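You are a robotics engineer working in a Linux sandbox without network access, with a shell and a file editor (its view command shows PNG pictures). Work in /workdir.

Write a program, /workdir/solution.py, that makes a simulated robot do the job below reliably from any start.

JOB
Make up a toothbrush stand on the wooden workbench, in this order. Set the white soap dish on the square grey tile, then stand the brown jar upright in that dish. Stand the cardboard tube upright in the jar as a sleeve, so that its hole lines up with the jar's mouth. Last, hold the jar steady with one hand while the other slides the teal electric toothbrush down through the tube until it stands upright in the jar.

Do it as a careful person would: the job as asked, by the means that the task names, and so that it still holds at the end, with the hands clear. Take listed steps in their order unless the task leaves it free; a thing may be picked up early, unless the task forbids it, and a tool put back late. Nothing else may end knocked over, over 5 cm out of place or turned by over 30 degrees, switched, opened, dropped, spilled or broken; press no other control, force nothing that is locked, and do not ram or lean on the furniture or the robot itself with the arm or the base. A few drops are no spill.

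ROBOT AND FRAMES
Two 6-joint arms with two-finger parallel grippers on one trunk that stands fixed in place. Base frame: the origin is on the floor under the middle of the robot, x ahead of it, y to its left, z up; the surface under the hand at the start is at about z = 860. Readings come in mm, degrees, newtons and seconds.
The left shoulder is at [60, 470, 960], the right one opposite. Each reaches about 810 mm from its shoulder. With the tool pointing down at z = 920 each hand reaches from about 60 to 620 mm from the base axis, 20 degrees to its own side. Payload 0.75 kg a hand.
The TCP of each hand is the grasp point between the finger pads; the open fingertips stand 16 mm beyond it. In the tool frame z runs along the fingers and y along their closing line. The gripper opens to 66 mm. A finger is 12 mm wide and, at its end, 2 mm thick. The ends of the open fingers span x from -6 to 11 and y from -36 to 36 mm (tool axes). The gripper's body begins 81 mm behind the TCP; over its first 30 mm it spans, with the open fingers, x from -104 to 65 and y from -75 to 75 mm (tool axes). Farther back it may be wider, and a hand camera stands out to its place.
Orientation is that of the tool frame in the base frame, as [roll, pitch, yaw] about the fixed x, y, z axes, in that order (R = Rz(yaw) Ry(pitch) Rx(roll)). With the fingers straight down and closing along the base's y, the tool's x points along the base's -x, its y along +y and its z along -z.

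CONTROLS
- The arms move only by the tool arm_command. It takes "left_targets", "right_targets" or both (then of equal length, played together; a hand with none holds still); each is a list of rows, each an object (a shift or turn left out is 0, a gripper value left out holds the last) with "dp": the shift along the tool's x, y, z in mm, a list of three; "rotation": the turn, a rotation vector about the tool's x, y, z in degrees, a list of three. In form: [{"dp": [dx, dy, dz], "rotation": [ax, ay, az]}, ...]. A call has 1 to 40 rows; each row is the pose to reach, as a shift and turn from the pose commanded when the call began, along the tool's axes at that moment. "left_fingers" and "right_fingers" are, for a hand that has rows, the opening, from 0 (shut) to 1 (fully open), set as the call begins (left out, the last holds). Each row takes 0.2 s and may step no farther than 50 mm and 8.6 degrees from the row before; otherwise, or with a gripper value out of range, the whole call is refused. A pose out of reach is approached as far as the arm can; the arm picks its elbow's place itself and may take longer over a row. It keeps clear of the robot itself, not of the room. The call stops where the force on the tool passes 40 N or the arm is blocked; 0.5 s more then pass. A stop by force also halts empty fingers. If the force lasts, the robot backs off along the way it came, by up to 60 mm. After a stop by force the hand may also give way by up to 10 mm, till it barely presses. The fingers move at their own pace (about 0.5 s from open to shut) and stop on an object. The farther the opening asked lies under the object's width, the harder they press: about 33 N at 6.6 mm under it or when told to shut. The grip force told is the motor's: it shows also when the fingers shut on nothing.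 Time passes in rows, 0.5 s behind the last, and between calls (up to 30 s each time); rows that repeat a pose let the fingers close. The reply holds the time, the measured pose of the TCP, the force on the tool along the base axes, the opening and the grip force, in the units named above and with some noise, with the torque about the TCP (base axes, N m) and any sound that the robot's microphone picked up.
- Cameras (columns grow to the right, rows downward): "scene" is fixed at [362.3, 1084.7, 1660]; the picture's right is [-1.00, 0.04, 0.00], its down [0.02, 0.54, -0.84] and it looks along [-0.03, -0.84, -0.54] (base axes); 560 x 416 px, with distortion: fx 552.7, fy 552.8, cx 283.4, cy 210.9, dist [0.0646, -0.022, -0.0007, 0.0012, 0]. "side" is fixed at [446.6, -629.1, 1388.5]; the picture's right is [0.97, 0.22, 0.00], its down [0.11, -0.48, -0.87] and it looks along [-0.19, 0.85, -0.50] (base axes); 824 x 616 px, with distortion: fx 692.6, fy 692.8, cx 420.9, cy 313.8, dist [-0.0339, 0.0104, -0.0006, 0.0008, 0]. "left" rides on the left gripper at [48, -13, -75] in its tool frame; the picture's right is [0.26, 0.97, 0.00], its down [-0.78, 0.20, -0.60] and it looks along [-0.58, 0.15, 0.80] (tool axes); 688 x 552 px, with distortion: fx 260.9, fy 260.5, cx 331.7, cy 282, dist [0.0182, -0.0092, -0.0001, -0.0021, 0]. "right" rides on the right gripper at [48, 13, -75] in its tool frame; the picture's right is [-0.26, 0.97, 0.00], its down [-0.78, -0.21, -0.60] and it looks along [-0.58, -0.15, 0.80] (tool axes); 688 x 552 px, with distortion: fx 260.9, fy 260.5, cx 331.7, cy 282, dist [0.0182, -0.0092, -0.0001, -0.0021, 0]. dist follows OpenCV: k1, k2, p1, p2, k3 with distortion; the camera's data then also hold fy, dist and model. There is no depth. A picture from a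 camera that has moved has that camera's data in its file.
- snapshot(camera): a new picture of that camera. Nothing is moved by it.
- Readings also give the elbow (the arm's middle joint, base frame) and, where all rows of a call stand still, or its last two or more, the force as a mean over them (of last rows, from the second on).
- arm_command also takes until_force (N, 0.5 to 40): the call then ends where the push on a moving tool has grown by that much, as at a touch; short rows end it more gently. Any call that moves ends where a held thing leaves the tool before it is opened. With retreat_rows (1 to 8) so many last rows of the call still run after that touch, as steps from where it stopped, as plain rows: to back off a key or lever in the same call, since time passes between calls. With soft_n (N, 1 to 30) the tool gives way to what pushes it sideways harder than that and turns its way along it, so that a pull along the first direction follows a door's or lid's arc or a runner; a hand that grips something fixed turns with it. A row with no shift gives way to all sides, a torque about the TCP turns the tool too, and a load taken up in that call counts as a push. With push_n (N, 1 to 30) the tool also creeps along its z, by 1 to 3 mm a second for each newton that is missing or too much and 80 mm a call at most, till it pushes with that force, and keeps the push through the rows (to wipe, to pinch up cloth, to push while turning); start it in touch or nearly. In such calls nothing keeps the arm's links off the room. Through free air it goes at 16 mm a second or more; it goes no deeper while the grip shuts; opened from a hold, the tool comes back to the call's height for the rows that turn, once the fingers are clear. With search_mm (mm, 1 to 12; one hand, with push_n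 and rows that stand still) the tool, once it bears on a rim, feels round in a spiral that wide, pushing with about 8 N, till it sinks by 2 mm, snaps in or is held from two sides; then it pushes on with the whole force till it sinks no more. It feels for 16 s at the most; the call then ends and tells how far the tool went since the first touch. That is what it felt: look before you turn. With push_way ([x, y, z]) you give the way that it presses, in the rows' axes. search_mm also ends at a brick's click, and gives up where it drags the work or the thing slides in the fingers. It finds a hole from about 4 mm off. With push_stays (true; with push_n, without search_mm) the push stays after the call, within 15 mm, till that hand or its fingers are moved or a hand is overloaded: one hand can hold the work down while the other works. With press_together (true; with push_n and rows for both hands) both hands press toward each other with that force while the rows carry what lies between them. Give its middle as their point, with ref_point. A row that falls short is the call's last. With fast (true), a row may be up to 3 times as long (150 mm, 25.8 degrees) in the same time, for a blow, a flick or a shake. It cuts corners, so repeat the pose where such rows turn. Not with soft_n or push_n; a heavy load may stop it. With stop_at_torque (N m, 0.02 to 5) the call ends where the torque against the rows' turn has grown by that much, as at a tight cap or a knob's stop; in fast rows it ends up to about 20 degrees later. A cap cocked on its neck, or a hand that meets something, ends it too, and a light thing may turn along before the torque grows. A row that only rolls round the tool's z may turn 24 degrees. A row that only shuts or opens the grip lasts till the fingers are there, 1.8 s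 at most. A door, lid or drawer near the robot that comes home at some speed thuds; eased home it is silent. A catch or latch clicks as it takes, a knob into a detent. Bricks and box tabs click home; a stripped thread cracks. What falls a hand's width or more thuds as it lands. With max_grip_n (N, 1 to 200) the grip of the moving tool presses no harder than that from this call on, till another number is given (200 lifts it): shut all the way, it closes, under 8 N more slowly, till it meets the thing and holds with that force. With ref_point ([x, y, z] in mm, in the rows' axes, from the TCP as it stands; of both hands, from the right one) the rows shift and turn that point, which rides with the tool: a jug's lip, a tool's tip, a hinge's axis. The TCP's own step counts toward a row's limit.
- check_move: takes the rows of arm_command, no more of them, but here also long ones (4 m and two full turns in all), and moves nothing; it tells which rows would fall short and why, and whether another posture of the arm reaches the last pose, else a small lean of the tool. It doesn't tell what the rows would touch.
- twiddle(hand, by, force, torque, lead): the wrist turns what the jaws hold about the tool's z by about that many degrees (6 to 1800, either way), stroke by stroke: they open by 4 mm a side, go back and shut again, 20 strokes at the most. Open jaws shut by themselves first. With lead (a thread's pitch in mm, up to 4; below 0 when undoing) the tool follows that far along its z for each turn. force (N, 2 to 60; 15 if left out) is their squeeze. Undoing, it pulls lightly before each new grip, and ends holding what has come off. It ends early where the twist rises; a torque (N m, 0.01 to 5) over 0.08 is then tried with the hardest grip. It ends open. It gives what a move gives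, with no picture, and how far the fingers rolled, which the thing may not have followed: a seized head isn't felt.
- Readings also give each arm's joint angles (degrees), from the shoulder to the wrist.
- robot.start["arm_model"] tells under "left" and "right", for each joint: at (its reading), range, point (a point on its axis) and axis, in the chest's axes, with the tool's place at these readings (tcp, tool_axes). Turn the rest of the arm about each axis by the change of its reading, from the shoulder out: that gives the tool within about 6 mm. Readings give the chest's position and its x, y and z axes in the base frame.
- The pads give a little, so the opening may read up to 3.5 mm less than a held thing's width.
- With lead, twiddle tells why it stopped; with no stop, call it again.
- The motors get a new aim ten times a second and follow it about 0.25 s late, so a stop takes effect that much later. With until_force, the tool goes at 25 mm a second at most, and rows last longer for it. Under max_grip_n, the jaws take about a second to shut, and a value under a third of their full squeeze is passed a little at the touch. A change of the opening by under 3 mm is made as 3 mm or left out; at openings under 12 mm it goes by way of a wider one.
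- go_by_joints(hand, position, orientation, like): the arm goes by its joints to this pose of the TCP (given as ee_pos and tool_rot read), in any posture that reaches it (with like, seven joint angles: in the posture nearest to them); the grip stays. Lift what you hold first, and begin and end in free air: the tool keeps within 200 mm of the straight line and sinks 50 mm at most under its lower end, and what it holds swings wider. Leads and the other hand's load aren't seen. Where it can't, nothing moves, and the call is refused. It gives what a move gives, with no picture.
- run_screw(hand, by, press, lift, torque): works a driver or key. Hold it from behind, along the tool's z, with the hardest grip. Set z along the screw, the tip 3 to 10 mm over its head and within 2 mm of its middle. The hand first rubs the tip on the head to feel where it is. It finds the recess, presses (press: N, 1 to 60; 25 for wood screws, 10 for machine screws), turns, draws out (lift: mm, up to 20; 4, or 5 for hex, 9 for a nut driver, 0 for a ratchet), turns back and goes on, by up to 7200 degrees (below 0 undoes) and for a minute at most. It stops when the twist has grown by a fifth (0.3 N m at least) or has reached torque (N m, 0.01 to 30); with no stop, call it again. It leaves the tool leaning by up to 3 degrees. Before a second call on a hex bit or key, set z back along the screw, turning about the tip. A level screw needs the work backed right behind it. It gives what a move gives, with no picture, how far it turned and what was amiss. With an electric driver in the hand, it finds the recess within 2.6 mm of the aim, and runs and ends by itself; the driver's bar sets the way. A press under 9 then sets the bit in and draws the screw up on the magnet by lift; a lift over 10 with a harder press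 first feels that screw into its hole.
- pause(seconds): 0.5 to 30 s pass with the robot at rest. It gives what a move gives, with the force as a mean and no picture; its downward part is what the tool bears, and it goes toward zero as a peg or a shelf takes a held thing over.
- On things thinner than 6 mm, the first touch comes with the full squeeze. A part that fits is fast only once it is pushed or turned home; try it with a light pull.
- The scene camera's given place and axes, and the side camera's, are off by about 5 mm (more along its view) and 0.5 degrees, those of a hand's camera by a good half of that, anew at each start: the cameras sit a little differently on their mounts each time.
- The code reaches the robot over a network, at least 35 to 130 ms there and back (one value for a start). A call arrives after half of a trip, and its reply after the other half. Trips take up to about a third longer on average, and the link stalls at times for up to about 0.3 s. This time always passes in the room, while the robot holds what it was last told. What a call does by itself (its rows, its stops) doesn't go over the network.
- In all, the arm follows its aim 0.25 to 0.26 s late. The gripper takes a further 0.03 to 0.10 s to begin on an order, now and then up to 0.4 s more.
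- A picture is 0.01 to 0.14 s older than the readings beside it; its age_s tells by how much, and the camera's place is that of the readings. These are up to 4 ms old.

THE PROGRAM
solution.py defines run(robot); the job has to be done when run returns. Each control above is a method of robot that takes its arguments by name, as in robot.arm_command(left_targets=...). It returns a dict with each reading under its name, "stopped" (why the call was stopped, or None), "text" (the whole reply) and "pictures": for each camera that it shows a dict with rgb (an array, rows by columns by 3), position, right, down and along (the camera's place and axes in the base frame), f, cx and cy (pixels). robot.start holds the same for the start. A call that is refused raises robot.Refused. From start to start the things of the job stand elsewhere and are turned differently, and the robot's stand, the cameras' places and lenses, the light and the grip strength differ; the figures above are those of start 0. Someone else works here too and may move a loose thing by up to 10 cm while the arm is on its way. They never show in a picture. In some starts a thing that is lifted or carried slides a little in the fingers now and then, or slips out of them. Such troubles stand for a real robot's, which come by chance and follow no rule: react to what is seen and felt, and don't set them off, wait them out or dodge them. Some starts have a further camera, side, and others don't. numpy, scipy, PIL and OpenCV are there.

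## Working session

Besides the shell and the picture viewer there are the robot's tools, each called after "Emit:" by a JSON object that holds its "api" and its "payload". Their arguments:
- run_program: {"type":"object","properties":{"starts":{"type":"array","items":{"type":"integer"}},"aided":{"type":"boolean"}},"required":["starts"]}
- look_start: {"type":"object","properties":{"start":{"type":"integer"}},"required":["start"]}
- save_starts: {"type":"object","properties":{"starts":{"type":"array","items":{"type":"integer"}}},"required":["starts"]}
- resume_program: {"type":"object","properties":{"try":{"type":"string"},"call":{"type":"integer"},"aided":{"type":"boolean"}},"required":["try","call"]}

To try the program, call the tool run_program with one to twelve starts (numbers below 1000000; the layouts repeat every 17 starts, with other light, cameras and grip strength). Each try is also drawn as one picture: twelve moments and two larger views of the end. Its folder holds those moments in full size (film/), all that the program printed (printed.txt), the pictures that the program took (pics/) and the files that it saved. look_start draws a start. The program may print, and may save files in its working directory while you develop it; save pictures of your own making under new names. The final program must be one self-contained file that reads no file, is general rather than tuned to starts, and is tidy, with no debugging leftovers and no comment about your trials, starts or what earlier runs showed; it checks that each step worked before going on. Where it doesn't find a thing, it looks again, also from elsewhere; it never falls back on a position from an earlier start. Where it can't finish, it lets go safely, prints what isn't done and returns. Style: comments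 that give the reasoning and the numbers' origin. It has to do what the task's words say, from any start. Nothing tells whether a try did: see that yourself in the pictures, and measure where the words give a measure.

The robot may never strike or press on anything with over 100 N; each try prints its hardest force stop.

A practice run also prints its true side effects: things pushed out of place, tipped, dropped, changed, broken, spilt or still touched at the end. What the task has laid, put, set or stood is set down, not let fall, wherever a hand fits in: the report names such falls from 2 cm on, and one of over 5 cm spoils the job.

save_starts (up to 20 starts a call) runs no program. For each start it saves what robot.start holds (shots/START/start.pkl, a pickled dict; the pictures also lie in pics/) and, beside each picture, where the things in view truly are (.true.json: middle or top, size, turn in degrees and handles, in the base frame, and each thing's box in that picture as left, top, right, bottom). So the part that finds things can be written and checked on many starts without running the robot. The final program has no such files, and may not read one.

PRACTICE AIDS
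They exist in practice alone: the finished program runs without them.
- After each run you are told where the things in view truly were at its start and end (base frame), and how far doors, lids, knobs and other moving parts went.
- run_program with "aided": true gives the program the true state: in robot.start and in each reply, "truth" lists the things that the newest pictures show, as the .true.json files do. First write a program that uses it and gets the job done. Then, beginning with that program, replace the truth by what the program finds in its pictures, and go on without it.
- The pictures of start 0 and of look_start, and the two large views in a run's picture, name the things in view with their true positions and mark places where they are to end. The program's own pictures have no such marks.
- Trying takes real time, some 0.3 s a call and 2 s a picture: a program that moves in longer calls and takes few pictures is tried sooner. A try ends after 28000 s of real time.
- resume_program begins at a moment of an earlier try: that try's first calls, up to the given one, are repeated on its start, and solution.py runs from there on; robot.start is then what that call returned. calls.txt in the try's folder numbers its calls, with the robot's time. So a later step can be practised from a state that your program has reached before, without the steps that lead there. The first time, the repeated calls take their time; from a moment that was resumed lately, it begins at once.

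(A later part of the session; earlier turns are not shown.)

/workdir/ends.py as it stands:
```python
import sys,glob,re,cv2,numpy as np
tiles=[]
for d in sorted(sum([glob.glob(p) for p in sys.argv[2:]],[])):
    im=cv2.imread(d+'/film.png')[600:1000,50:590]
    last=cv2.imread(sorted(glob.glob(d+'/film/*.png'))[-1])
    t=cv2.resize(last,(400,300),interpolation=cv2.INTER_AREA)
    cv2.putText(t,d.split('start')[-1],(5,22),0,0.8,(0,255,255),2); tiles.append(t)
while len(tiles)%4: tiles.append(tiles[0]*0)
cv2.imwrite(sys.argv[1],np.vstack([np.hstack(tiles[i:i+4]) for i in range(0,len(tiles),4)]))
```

View /workdir/ends1.png

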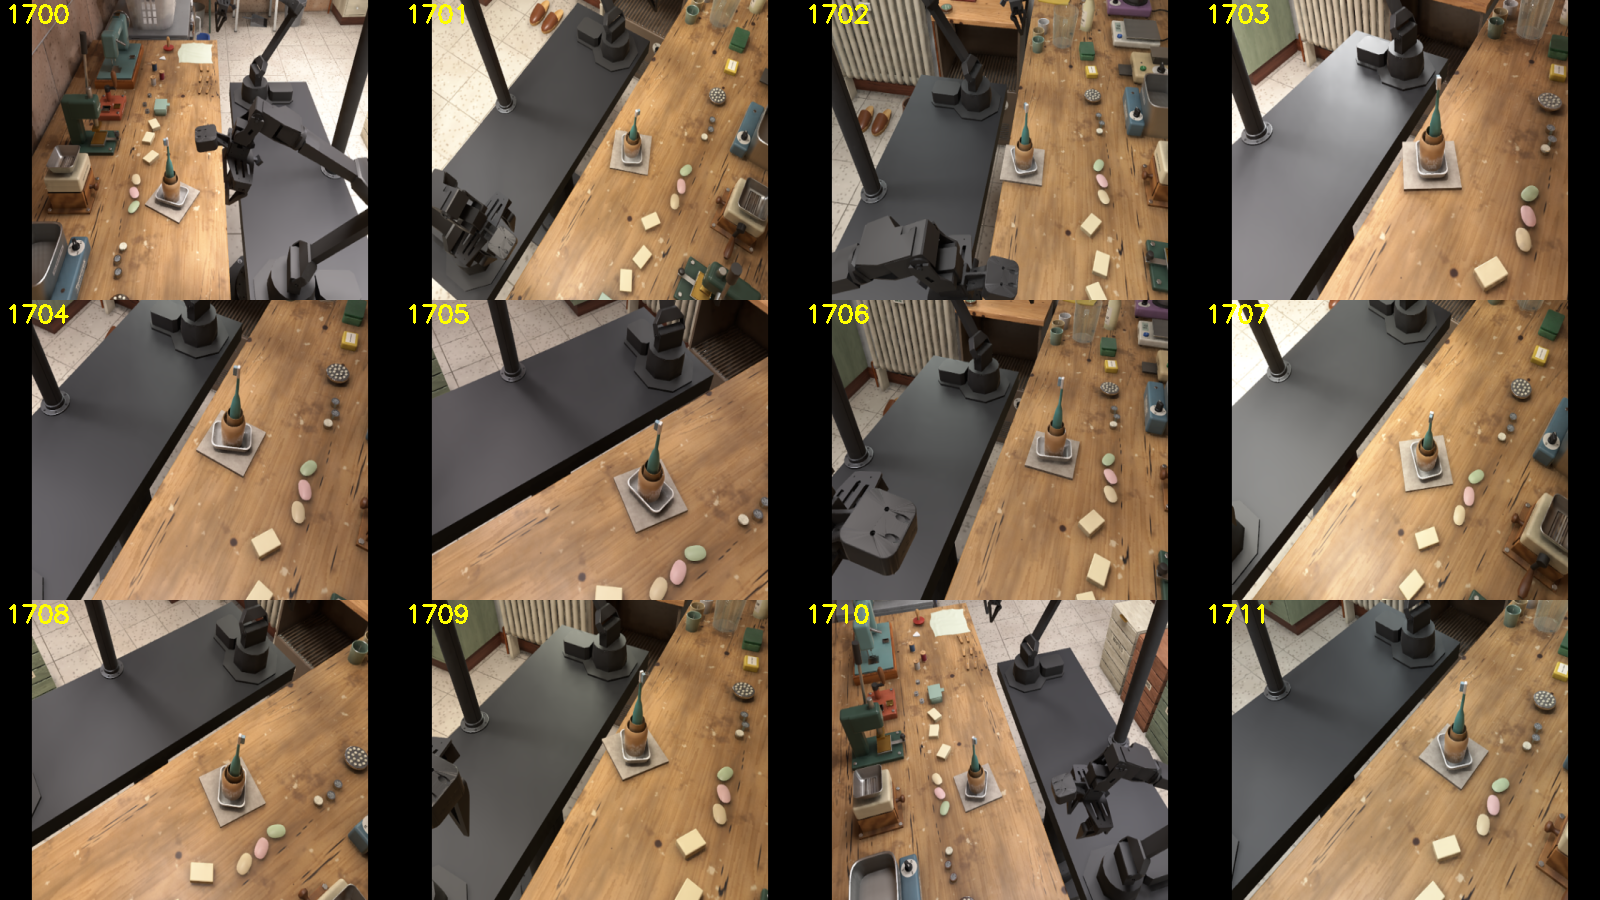

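Emit:
{"api": "run_program", "payload": {"starts": [1712,1713,1714,1715,1716,531441]}}

```text
start 1712: the program ran to its end; ended at 477 s after 308 calls; force stops 0; side effects: none; picture: runs/022_start1712/film.png
truly, at the start (base frame, mm): soap dish middle [357.0, -177.0, 871.0], turned -22.0 degrees; spare floor tile middle [486.0, 56.0, 864.0], turned 81.0 degrees; refill jar middle [499.0, -230.0, 897.0], turned -38.0 degrees; cardboard roll core middle [425.0, 220.0, 880.0], turned 90.0 degrees; electric toothbrush middle [466.0, 359.0, 971.0], turned 108.0 degrees; soap blank middle [587.0, -125.0, 869.0], turned -126.0 degrees; soap blank middle [612.0, -235.0, 869.0], turned -103.0 degrees; soap blank middle [597.0, -320.0, 869.0], turned -62.0 degrees; soap end middle [621.0, 100.0, 865.0], turned -114.0 degrees; soap end middle [630.0, 40.0, 865.0], turned -64.0 degrees; travel soap case lid middle [575.0, -430.0, 891.0], turned to -0.0 degrees (shut 0.0, open 100.0); soap end middle [632.0, -20.0, 865.0], turned -69.0 degrees; travel soap case middle [577.0, -430.0, 874.0], turned -90.0 degrees
truly, at the end (base frame, mm): soap dish middle [486.0, 57.0, 879.0], turned 1.0 degrees; spare floor tile middle [486.0, 56.0, 864.0], turned 81.0 degrees; refill jar middle [488.0, 57.0, 909.0], turned -4.0 degrees; cardboard roll core middle [488.0, 56.0, 921.0], turned -95.0 degrees; electric toothbrush middle [488.0, 57.0, 987.0], turned 57.0 degrees; jaw of peg one middle [344.0, -585.0, 865.0], turned to -0.0 degrees (shut 0.0, open 16.0); spring clothes peg middle [351.0, -591.0, 865.0], turned -103.0 degrees; jaw of peg four middle [384.0, -586.0, 865.0], turned to -0.0 degrees (shut 0.0, open 16.0); spring clothes peg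 middle [391.0, -591.0, 865.0], turned -99.0 degrees; jaw of peg two middle [344.0, -686.0, 865.0], turned to -0.0 degrees (shut 0.0, open 16.0); spring clothes peg middle [351.0, -691.0, 865.0], turned -98.0 degrees; jaw of peg five middle [384.0, -686.0, 865.0], turned to -0.0 degrees (shut 0.0, open 16.0); candle cup middle [347.0, 730.0, 886.0], turned -90.0 degrees; spring clothes peg middle [391.0, -691.0, 865.0], turned -98.0 degrees; travel soap case lid middle [575.0, -430.0, 891.0], turned to -0.0 degrees (shut 0.0, open 100.0); travel soap case middle [577.0, -430.0, 874.0], turned -90.0 degrees
truly, parts that move: travel soap case lid turns from 0 (shut) to 100 (open) degrees: -0 at the start, -0 to -0 on the way, -0 at the end; jaw of peg one turns from 0 (shut) to 16 (open) degrees: -0 at the start, -0 to -0 on the way, -0 at the end; jaw of peg four turns from 0 (shut) to 16 (open) degrees: -0 at the start, -0 to -0 on the way, -0 at the end; jaw of peg two turns from 0 (shut) to 16 (open) degrees: -0 at the start, -0 to -0 on the way, -0 at the end; jaw of peg five turns from 0 (shut) to 16 (open) degrees: -0 at the start, -0 to -0 on the way, -0 at the end; ultrasonic bath timer turns from 0 (shut) to 240 (open) degrees: 0 at the start, 0 to 0 on the way, 0 at the end; soap press die slides from 0 (shut) to 28 (open) mm: 0 at the start, 0 to 0 on the way, 0 at the end; soap press lever turns from 0 (shut) to 62 (open) degrees: -0 at the start, -0 to -0 on the way, -0 at the end
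Setback: the brush has slid in the fingers
The toothbrush stand is made up.

start 1713: the program ran to its end; ended at 417 s after 271 calls; force stops 0; side effects: none; picture: runs/022_start1713/film.png
truly, at the start (base frame, mm): soap dish middle [292.0, -163.0, 871.0], turned 93.0 degrees; spare floor tile middle [383.0, 27.0, 864.0], turned -48.0 degrees; refill jar middle [440.0, -126.0, 897.0], turned 89.0 degrees; cardboard roll core middle [375.0, 170.0, 880.0], turned 90.0 degrees; electric toothbrush middle [399.0, 288.0, 971.0], turned -7.0 degrees; soap blank middle [537.0, -175.0, 869.0], turned -126.0 degrees; soap end middle [571.0, 50.0, 865.0], turned -114.0 degrees; soap end middle [582.0, -70.0, 865.0], turned -69.0 degrees; soap end middle [580.0, -10.0, 865.0], turned -64.0 degrees; scaled tap aerator middle [580.0, 200.0, 867.0], turned -90.0 degrees; soap blank middle [562.0, -285.0, 869.0], turned -103.0 degrees; tap aerator middle [589.0, 240.0, 867.0], turned -90.0 degrees; tap aerator middle [579.0, 280.0, 867.0], turned -90.0 degrees
truly, at the end (base frame, mm): soap dish middle [385.0, 28.0, 879.0], turned 110.0 degrees; spare floor tile middle [383.0, 27.0, 864.0], turned -48.0 degrees; refill jar middle [386.0, 27.0, 909.0], turned 117.0 degrees; cardboard roll core middle [385.0, 26.0, 921.0], turned -95.0 degrees; electric toothbrush middle [385.0, 27.0, 987.0], turned -61.0 degrees; jaw of peg one middle [294.0, -635.0, 865.0], turned to -0.0 degrees (shut 0.0, open 16.0); spring clothes peg middle [301.0, -641.0, 865.0], turned -103.0 degrees; jaw of peg four middle [334.0, -636.0, 865.0], turned to -0.0 degrees (shut 0.0, open 16.0); spring clothes peg middle [341.0, -641.0, 865.0], turned -99.0 degrees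; candle cup middle [297.0, 680.0, 886.0], turned -90.0 degrees; travel soap case lid middle [525.0, -480.0, 891.0], turned to -0.0 degrees (shut 0.0, open 100.0); travel soap case middle [527.0, -480.0, 874.0], turned -90.0 degrees; soap blank middle [547.0, -370.0, 869.0], turned -62.0 degrees; measuring jug middle [417.0, 740.0, 932.0], turned -90.0 degrees; scaled shower rose middle [557.0, 380.0, 871.0], turned -90.0 degrees; jaw of peg two middle [294.0, -736.0, 865.0], turned to -0.0 degrees (shut 0.0, open 16.0)
truly, parts that move: jaw of peg one turns from 0 (shut) to 16 (open) degrees: -0 at the start, -0 to -0 on the way, -0 at the end; jaw of peg four turns from 0 (shut) to 16 (open) degrees: -0 at the start, -0 to -0 on the way, -0 at the end; travel soap case lid turns from 0 (shut) to 100 (open) degrees: -0 at the start, -0 to -0 on the way, -0 at the end; jaw of peg two turns from 0 (shut) to 16 (open) degrees: -0 at the start, -0 to -0 on the way, -0 at the end; ultrasonic bath timer turns from 0 (shut) to 240 (open) degrees: 0 at the start, 0 to 0 on the way, 0 at the end; soap press lever turns from 0 (shut) to 62 (open) degrees: -0 at the start, -0 to -0 on the way, -0 at the end; soap press die slides from 0 (shut) to 28 (open) mm: 0 at the start, 0 to 0 on the way, 0 at the end; soap mill crank turns from 0 (shut) to 360 (open) degrees: 0 at the start, 0 to 0 on the way, 0 at the end
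The toothbrush stand is made up.

start 1714: the program ran to its end; ended at 449 s after 302 calls; force stops 0; side effects: none; picture: runs/022_start1714/film.png
truly, at the start (base frame, mm): soap dish middle [372.0, -252.0, 871.0], turned -49.0 degrees; spare floor tile middle [418.0, 79.0, 864.0], turned -121.0 degrees; refill jar middle [450.0, -87.0, 897.0], turned -88.0 degrees; cardboard roll core middle [375.0, 220.0, 880.0], turned 90.0 degrees; electric toothbrush middle [382.0, 311.0, 971.0], turned -107.0 degrees; soap blank middle [537.0, -125.0, 869.0], turned -126.0 degrees; soap end middle [571.0, 100.0, 865.0], turned -114.0 degrees; soap end middle [580.0, 40.0, 865.0], turned -64.0 degrees; soap blank middle [562.0, -235.0, 869.0], turned -103.0 degrees; soap end middle [582.0, -20.0, 865.0], turned -69.0 degrees; soap blank middle [547.0, -320.0, 869.0], turned -62.0 degrees; scaled tap aerator middle [580.0, 250.0, 867.0], turned -90.0 degrees
truly, at the end (base frame, mm): soap dish middle [419.0, 79.0, 879.0], turned -10.0 degrees; spare floor tile middle [418.0, 77.0, 864.0], turned -121.0 degrees; refill jar middle [419.0, 79.0, 909.0], turned -69.0 degrees; cardboard roll core middle [418.0, 78.0, 921.0], turned -15.0 degrees; electric toothbrush middle [417.0, 77.0, 987.0], turned -154.0 degrees; jaw of peg one middle [294.0, -585.0, 865.0], turned to -0.0 degrees (shut 0.0, open 16.0); spring clothes peg middle [301.0, -591.0, 865.0], turned -103.0 degrees; jaw of peg four middle [334.0, -586.0, 865.0], turned to -0.0 degrees (shut 0.0, open 16.0); spring clothes peg middle [341.0, -591.0, 865.0], turned -99.0 degrees; travel soap case lid middle [525.0, -430.0, 891.0], turned to -0.0 degrees (shut 0.0, open 100.0);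 jaw of peg two middle [294.0, -686.0, 865.0], turned to -0.0 degrees (shut 0.0, open 16.0); spring clothes peg middle [301.0, -691.0, 865.0], turned -98.0 degrees; jaw of peg five middle [334.0, -686.0, 865.0], turned to -0.0 degrees (shut 0.0, open 16.0); spring clothes peg middle [341.0, -691.0, 865.0], turned -98.0 degrees; travel soap case middle [527.0, -430.0, 874.0], turned -90.0 degrees; candle cup middle [297.0, 730.0, 886.0], turned -90.0 degrees
truly, parts that move: jaw of peg one turns from 0 (shut) to 16 (open) degrees: -0 at the start, -0 to -0 on the way, -0 at the end; jaw of peg four turns from 0 (shut) to 16 (open) degrees: -0 at the start, -0 to -0 on the way, -0 at the end; travel soap case lid turns from 0 (shut) to 100 (open) degrees: -0 at the start, -0 to -0 on the way, -0 at the end; jaw of peg two turns from 0 (shut) to 16 (open) degrees: -0 at the start, -0 to -0 on the way, -0 at the end; jaw of peg five turns from 0 (shut) to 16 (open) degrees: -0 at the start, -0 to -0 on the way, -0 at the end; ultrasonic bath timer turns from 0 (shut) to 240 (open) degrees: 0 at the start, 0 to 0 on the way, 0 at the end; soap press lever turns from 0 (shut) to 62 (open) degrees: -0 at the start, -0 to -0 on the way, -0 at the end; soap press die slides from 0 (shut) to 28 (open) mm: 0 at the start, 0 to 0 on the way, 0 at the end
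Setback: the jar has slid in the fingers
The toothbrush stand is made up.

start 1715: the program ran to its end; ended at 411 s after 266 calls; force stops 0; side effects: none; picture: runs/022_start1715/film.png
truly, at the start (base frame, mm): soap dish middle [311.0, -137.0, 871.0], turned -36.0 degrees; spare floor tile middle [395.0, 117.0, 864.0], turned 108.0 degrees; refill jar middle [436.0, -171.0, 897.0], turned -158.0 degrees; cardboard roll core middle [375.0, 270.0, 880.0], turned 90.0 degrees; electric toothbrush middle [373.0, 328.0, 971.0], turned 64.0 degrees; soap end middle [571.0, 150.0, 865.0], turned -114.0 degrees; soap blank middle [537.0, -75.0, 869.0], turned -126.0 degrees; soap end middle [580.0, 90.0, 865.0], turned -64.0 degrees; soap end middle [582.0, 30.0, 865.0], turned -69.0 degrees; soap blank middle [562.0, -185.0, 869.0], turned -103.0 degrees; soap blank middle [547.0, -270.0, 869.0], turned -62.0 degrees; scaled tap aerator middle [580.0, 300.0, 867.0], turned -90.0 degrees; travel soap case lid middle [526.0, -380.0, 891.0], turned to -0.0 degrees (shut 0.0, open 100.0)
truly, at the end (base frame, mm): soap dish middle [397.0, 116.0, 879.0], turned 10.0 degrees; spare floor tile middle [395.0, 117.0, 864.0], turned 108.0 degrees; refill jar middle [398.0, 116.0, 909.0], turned -121.0 degrees; cardboard roll core middle [398.0, 116.0, 921.0], turned -25.0 degrees; electric toothbrush middle [399.0, 116.0, 987.0], turned 26.0 degrees; jaw of peg one middle [295.0, -535.0, 865.0], turned to -0.0 degrees (shut 0.0, open 16.0); spring clothes peg middle [301.0, -541.0, 865.0], turned -103.0 degrees; jaw of peg four middle [334.0, -536.0, 865.0], turned to -0.0 degrees (shut 0.0, open 16.0); spring clothes peg middle [341.0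, -541.0, 865.0], turned -99.0 degrees; jaw of peg two middle [294.0, -636.0, 865.0], turned to -0.0 degrees (shut 0.0, open 16.0); spring clothes peg middle [301.0, -641.0, 865.0], turned -98.0 degrees; jaw of peg five middle [334.0, -636.0, 865.0], turned to -0.0 degrees (shut 0.0, open 16.0); spring clothes peg middle [341.0, -641.0, 865.0], turned -98.0 degrees; travel soap case lid middle [526.0, -380.0, 891.0], turned to -0.0 degrees (shut 0.0, open 100.0); travel soap case middle [527.0, -380.0, 874.0], turned -90.0 degrees; scaled shower rose middle [557.0, 480.0, 871.0], turned -90.0 degrees
truly, parts that move: travel soap case lid turns from 0 (shut) to 100 (open) degrees: -0 at the start, -0 to -0 on the way, -0 at the end; jaw of peg one turns from 0 (shut) to 16 (open) degrees: -0 at the start, -0 to -0 on the way, -0 at the end; jaw of peg four turns from 0 (shut) to 16 (open) degrees: -0 at the start, -0 to -0 on the way, -0 at the end; jaw of peg two turns from 0 (shut) to 16 (open) degrees: -0 at the start, -0 to -0 on the way, -0 at the end; jaw of peg five turns from 0 (shut) to 16 (open) degrees: -0 at the start, -0 to -0 on the way, -0 at the end; soap press lever turns from 0 (shut) to 62 (open) degrees: -0 at the start, -0 to -0 on the way, -0 at the end; soap press die slides from 0 (shut) to 28 (open) mm: 0 at the start, 0 to 0 on the way, 0 at the end; soap press tray slides from 0 (shut) to 85 (open) mm: 0 at the start, 0 to 0 on the way, 0 at the end
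The toothbrush stand is made up.

start 1716: the program ran to its end; ended at 402 s after 265 calls; force stops 0; side effects: none; picture: runs/022_start1716/film.png
truly, at the start (base frame, mm): soap dish middle [384.0, -94.0, 871.0], turned 8.0 degrees; spare floor tile middle [404.0, 104.0, 864.0], turned -3.0 degrees; refill jar middle [501.0, -88.0, 897.0], turned -97.0 degrees; cardboard roll core middle [425.0, 270.0, 880.0], turned 90.0 degrees; electric toothbrush middle [525.0, 149.0, 971.0], turned -51.0 degrees; soap blank middle [587.0, -75.0, 869.0], turned -126.0 degrees; soap blank middle [612.0, -185.0, 869.0], turned -103.0 degrees; soap blank middle [597.0, -270.0, 869.0], turned -62.0 degrees
truly, at the end (base frame, mm): soap dish middle [405.0, 105.0, 879.0], turned 10.0 degrees; spare floor tile middle [404.0, 104.0, 864.0], turned -3.0 degrees; refill jar middle [404.0, 105.0, 909.0], turned -99.0 degrees; cardboard roll core middle [404.0, 105.0, 921.0], turned -97.0 degrees; electric toothbrush middle [405.0, 104.0, 987.0], turned -85.0 degrees; jaw of peg one middle [344.0, -535.0, 865.0], turned to -0.0 degrees (shut 0.0, open 16.0); spring clothes peg middle [351.0, -541.0, 865.0], turned -103.0 degrees; jaw of peg four middle [384.0, -536.0, 865.0], turned to -0.0 degrees (shut 0.0, open 16.0); spring clothes peg middle [391.0, -541.0, 865.0], turned -99.0 degrees; jaw of peg two middle [344.0, -636.0, 865.0], turned to -0.0 degrees (shut 0.0, open 16.0); spring clothes peg middle [351.0, -641.0, 865.0], turned -98.0 degrees; jaw of peg five middle [384.0, -636.0, 865.0], turned to -0.0 degrees (shut 0.0, open 16.0); spring clothes peg middle [391.0, -641.0, 865.0], turned -98.0 degrees; travel soap case lid middle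 [575.0, -380.0, 891.0], turned to -0.0 degrees (shut 0.0, open 100.0); jaw of peg three middle [343.0, -736.0, 865.0], turned to -0.0 degrees (shut 0.0, open 16.0); spring clothes peg middle [351.0, -741.0, 865.0], turned -90.0 degrees
truly, parts that move: jaw of peg one turns from 0 (shut) to 16 (open) degrees: -0 at the start, -0 to -0 on the way, -0 at the end; jaw of peg four turns from 0 (shut) to 16 (open) degrees: -0 at the start, -0 to -0 on the way, -0 at the end; jaw of peg two turns from 0 (shut) to 16 (open) degrees: -0 at the start, -0 to -0 on the way, -0 at the end; jaw of peg five turns from 0 (shut) to 16 (open) degrees: -0 at the start, -0 to -0 on the way, -0 at the end; travel soap case lid turns from 0 (shut) to 100 (open) degrees: -0 at the start, -0 to -0 on the way, -0 at the end; jaw of peg three turns from 0 (shut) to 16 (open) degrees: -0 at the start, -0 to -0 on the way, -0 at the end; soap press lever turns from 0 (shut) to 62 (open) degrees: -0 at the start, -0 to -0 on the way, -0 at the end; soap press die slides from 0 (shut) to 28 (open) mm: 0 at the start, 0 to 0 on the way, 0 at the end
The toothbrush stand is made up.

start 531441: the program ran to its end; ended at 430 s after 270 calls; force stops 0; side effects: none; picture: runs/022_start531441/film.png
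truly, at the start (base frame, mm): soap dish middle [299.0, -56.0, 871.0], turned -173.0 degrees; spare floor tile middle [355.0, 124.0, 864.0], turned -3.0 degrees; refill jar middle [446.0, -140.0, 897.0], turned -156.0 degrees; cardboard roll core middle [375.0, 270.0, 880.0], turned 90.0 degrees; electric toothbrush middle [489.0, 283.0, 971.0], turned -36.0 degrees; soap blank middle [537.0, -75.0, 869.0], turned -126.0 degrees; soap blank middle [562.0, -185.0, 869.0], turned -103.0 degrees; soap end middle [571.0, 150.0, 865.0], turned -114.0 degrees; soap blank middle [547.0, -270.0, 869.0], turned -62.0 degrees; soap end middle [580.0, 90.0, 865.0], turned -64.0 degrees; soap end middle [582.0, 30.0, 865.0], turned -69.0 degrees; travel soap case lid middle [526.0, -380.0, 891.0], turned to -0.0 degrees (shut 0.0, open 100.0); scaled tap aerator middle [580.0, 300.0, 867.0], turned -90.0 degrees; travel soap case middle [527.0, -380.0, 874.0], turned -90.0 degrees
truly, at the end (base frame, mm): soap dish middle [355.0, 122.0, 879.0], turned -160.0 degrees; spare floor tile middle [355.0, 124.0, 864.0], turned -3.0 degrees; refill jar middle [354.0, 121.0, 909.0], turned -144.0 degrees; cardboard roll core middle [356.0, 122.0, 921.0], turned -95.0 degrees; electric toothbrush middle [356.0, 121.0, 987.0], turned -89.0 degrees; jaw of peg one middle [295.0, -535.0, 865.0], turned to -0.0 degrees (shut 0.0, open 16.0); spring clothes peg middle [301.0, -541.0, 865.0], turned -103.0 degrees; jaw of peg four middle [334.0, -536.0, 865.0], turned to -0.0 degrees (shut 0.0, open 16.0); spring clothes peg middle [341.0, -541.0, 865.0], turned -99.0 degrees; jaw of peg two middle [294.0, -636.0, 865.0], turned to -0.0 degrees (shut 0.0, open 16.0); spring clothes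 peg middle [301.0, -641.0, 865.0], turned -98.0 degrees; jaw of peg five middle [334.0, -636.0, 865.0], turned to -0.0 degrees (shut 0.0, open 16.0); spring clothes peg middle [341.0, -641.0, 865.0], turned -98.0 degrees; travel soap case lid middle [526.0, -380.0, 891.0], turned to -0.0 degrees (shut 0.0, open 100.0); travel soap case middle [527.0, -380.0, 874.0], turned -90.0 degrees; scaled shower rose middle [557.0, 480.0, 871.0], turned -90.0 degrees
truly, parts that move: travel soap case lid turns from 0 (shut) to 100 (open) degrees: -0 at the start, -0 to -0 on the way, -0 at the end; jaw of peg one turns from 0 (shut) to 16 (open) degrees: -0 at the start, -0 to -0 on the way, -0 at the end; jaw of peg four turns from 0 (shut) to 16 (open) degrees: -0 at the start, -0 to -0 on the way, -0 at the end; jaw of peg two turns from 0 (shut) to 16 (open) degrees: -0 at the start, -0 to -0 on the way, -0 at the end; jaw of peg five turns from 0 (shut) to 16 (open) degrees: -0 at the start, -0 to -0 on the way, -0 at the end; soap press lever turns from 0 (shut) to 62 (open) degrees: -0 at the start, -0 to -0 on the way, -0 at the end; soap press die slides from 0 (shut) to 28 (open) mm: 0 at the start, 0 to 0 on the way, 0 at the end; soap press tray slides from 0 (shut) to 85 (open) mm: 0 at the start, 0 to 0 on the way, 0 at the end
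The toothbrush stand is made up.
```

```bash
cd /workdir; python ends.py ends2.png 'runs/022*'; md5sum solution.py; grep -c 'note(\|pickle\|truth' solution.py; grep -n '^import\|^from' solution.py; cat runs/021_start1711/printed.txt | cut -c1-150; ls runs/021_start1711/film; for d in runs/019* runs/021* runs/022*; do ls $d/pics | grep -c side | tr '\n' ' '; done
```

```text
362f2ac1714dba1f68cafb719573a663  solution.py
0
11:import copy
12:import functools
13:import itertools
15:import cv2
16:import numpy as np
17:from numpy.linalg import inv, norm
18:from scipy.spatial.transform import Rotation
Setback: the dish has been moved
Setback: the left arm stopped in row 8 (left hand): the held thing left the tool; the commanded pose is now the 
The toothbrush stand is made up.
00_0s.png
01_36s.png
02_101s.png
03_142s.png
04_173s.png
05_225s.png
06_282s.png
07_354s.png
08_386s.png
09_404s.png
10_458s.png
11_475s.png
62 62 62 70 64 64 66 62 64 62 64 72 72 62 72 62 62 62 
```

View /workdir/ends2.png

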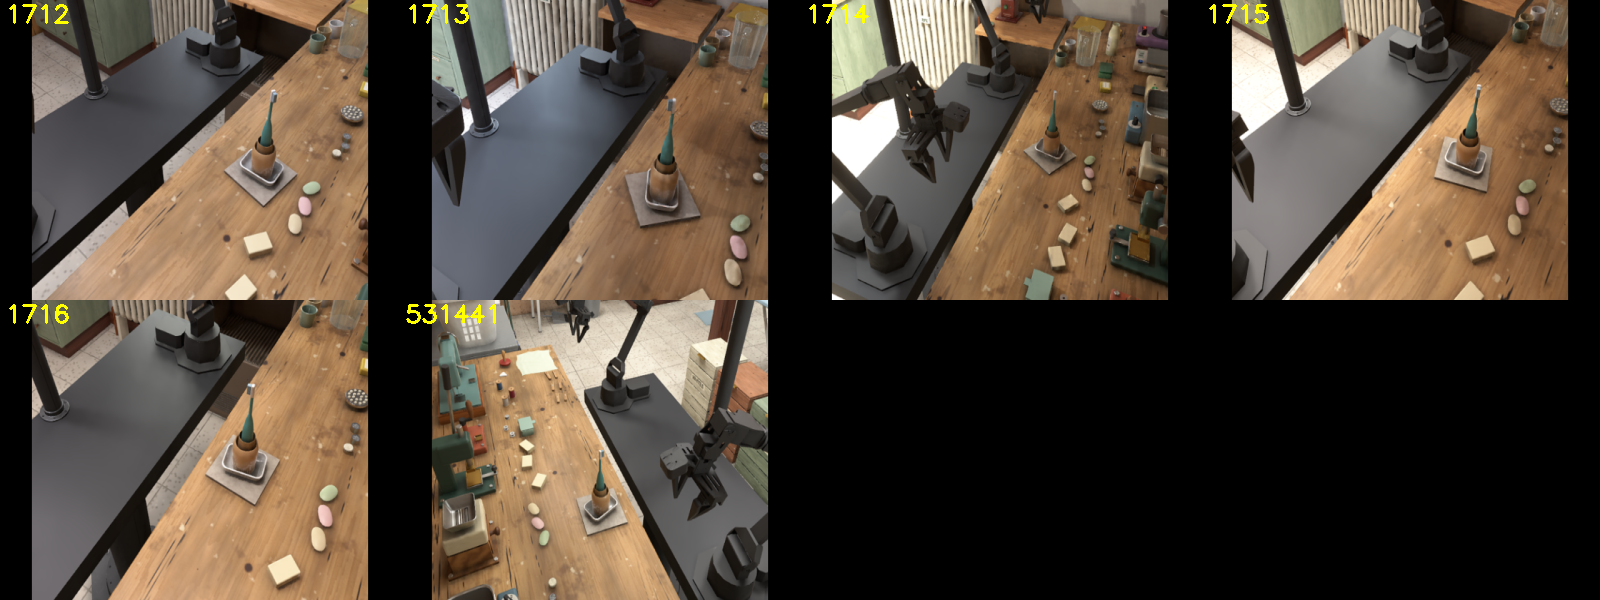

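View /workdir/runs/021_start1711/film.png

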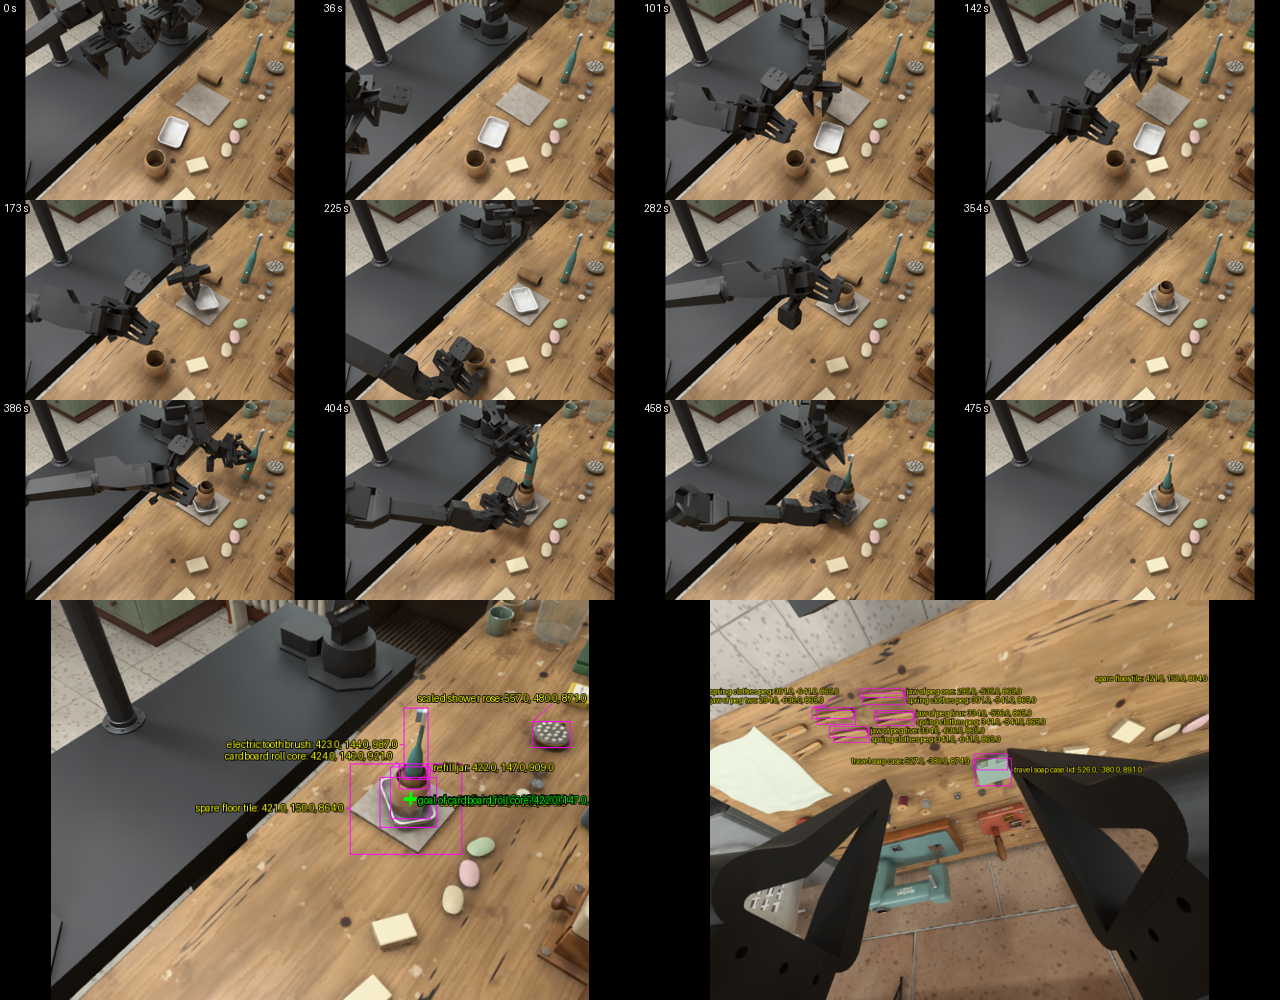

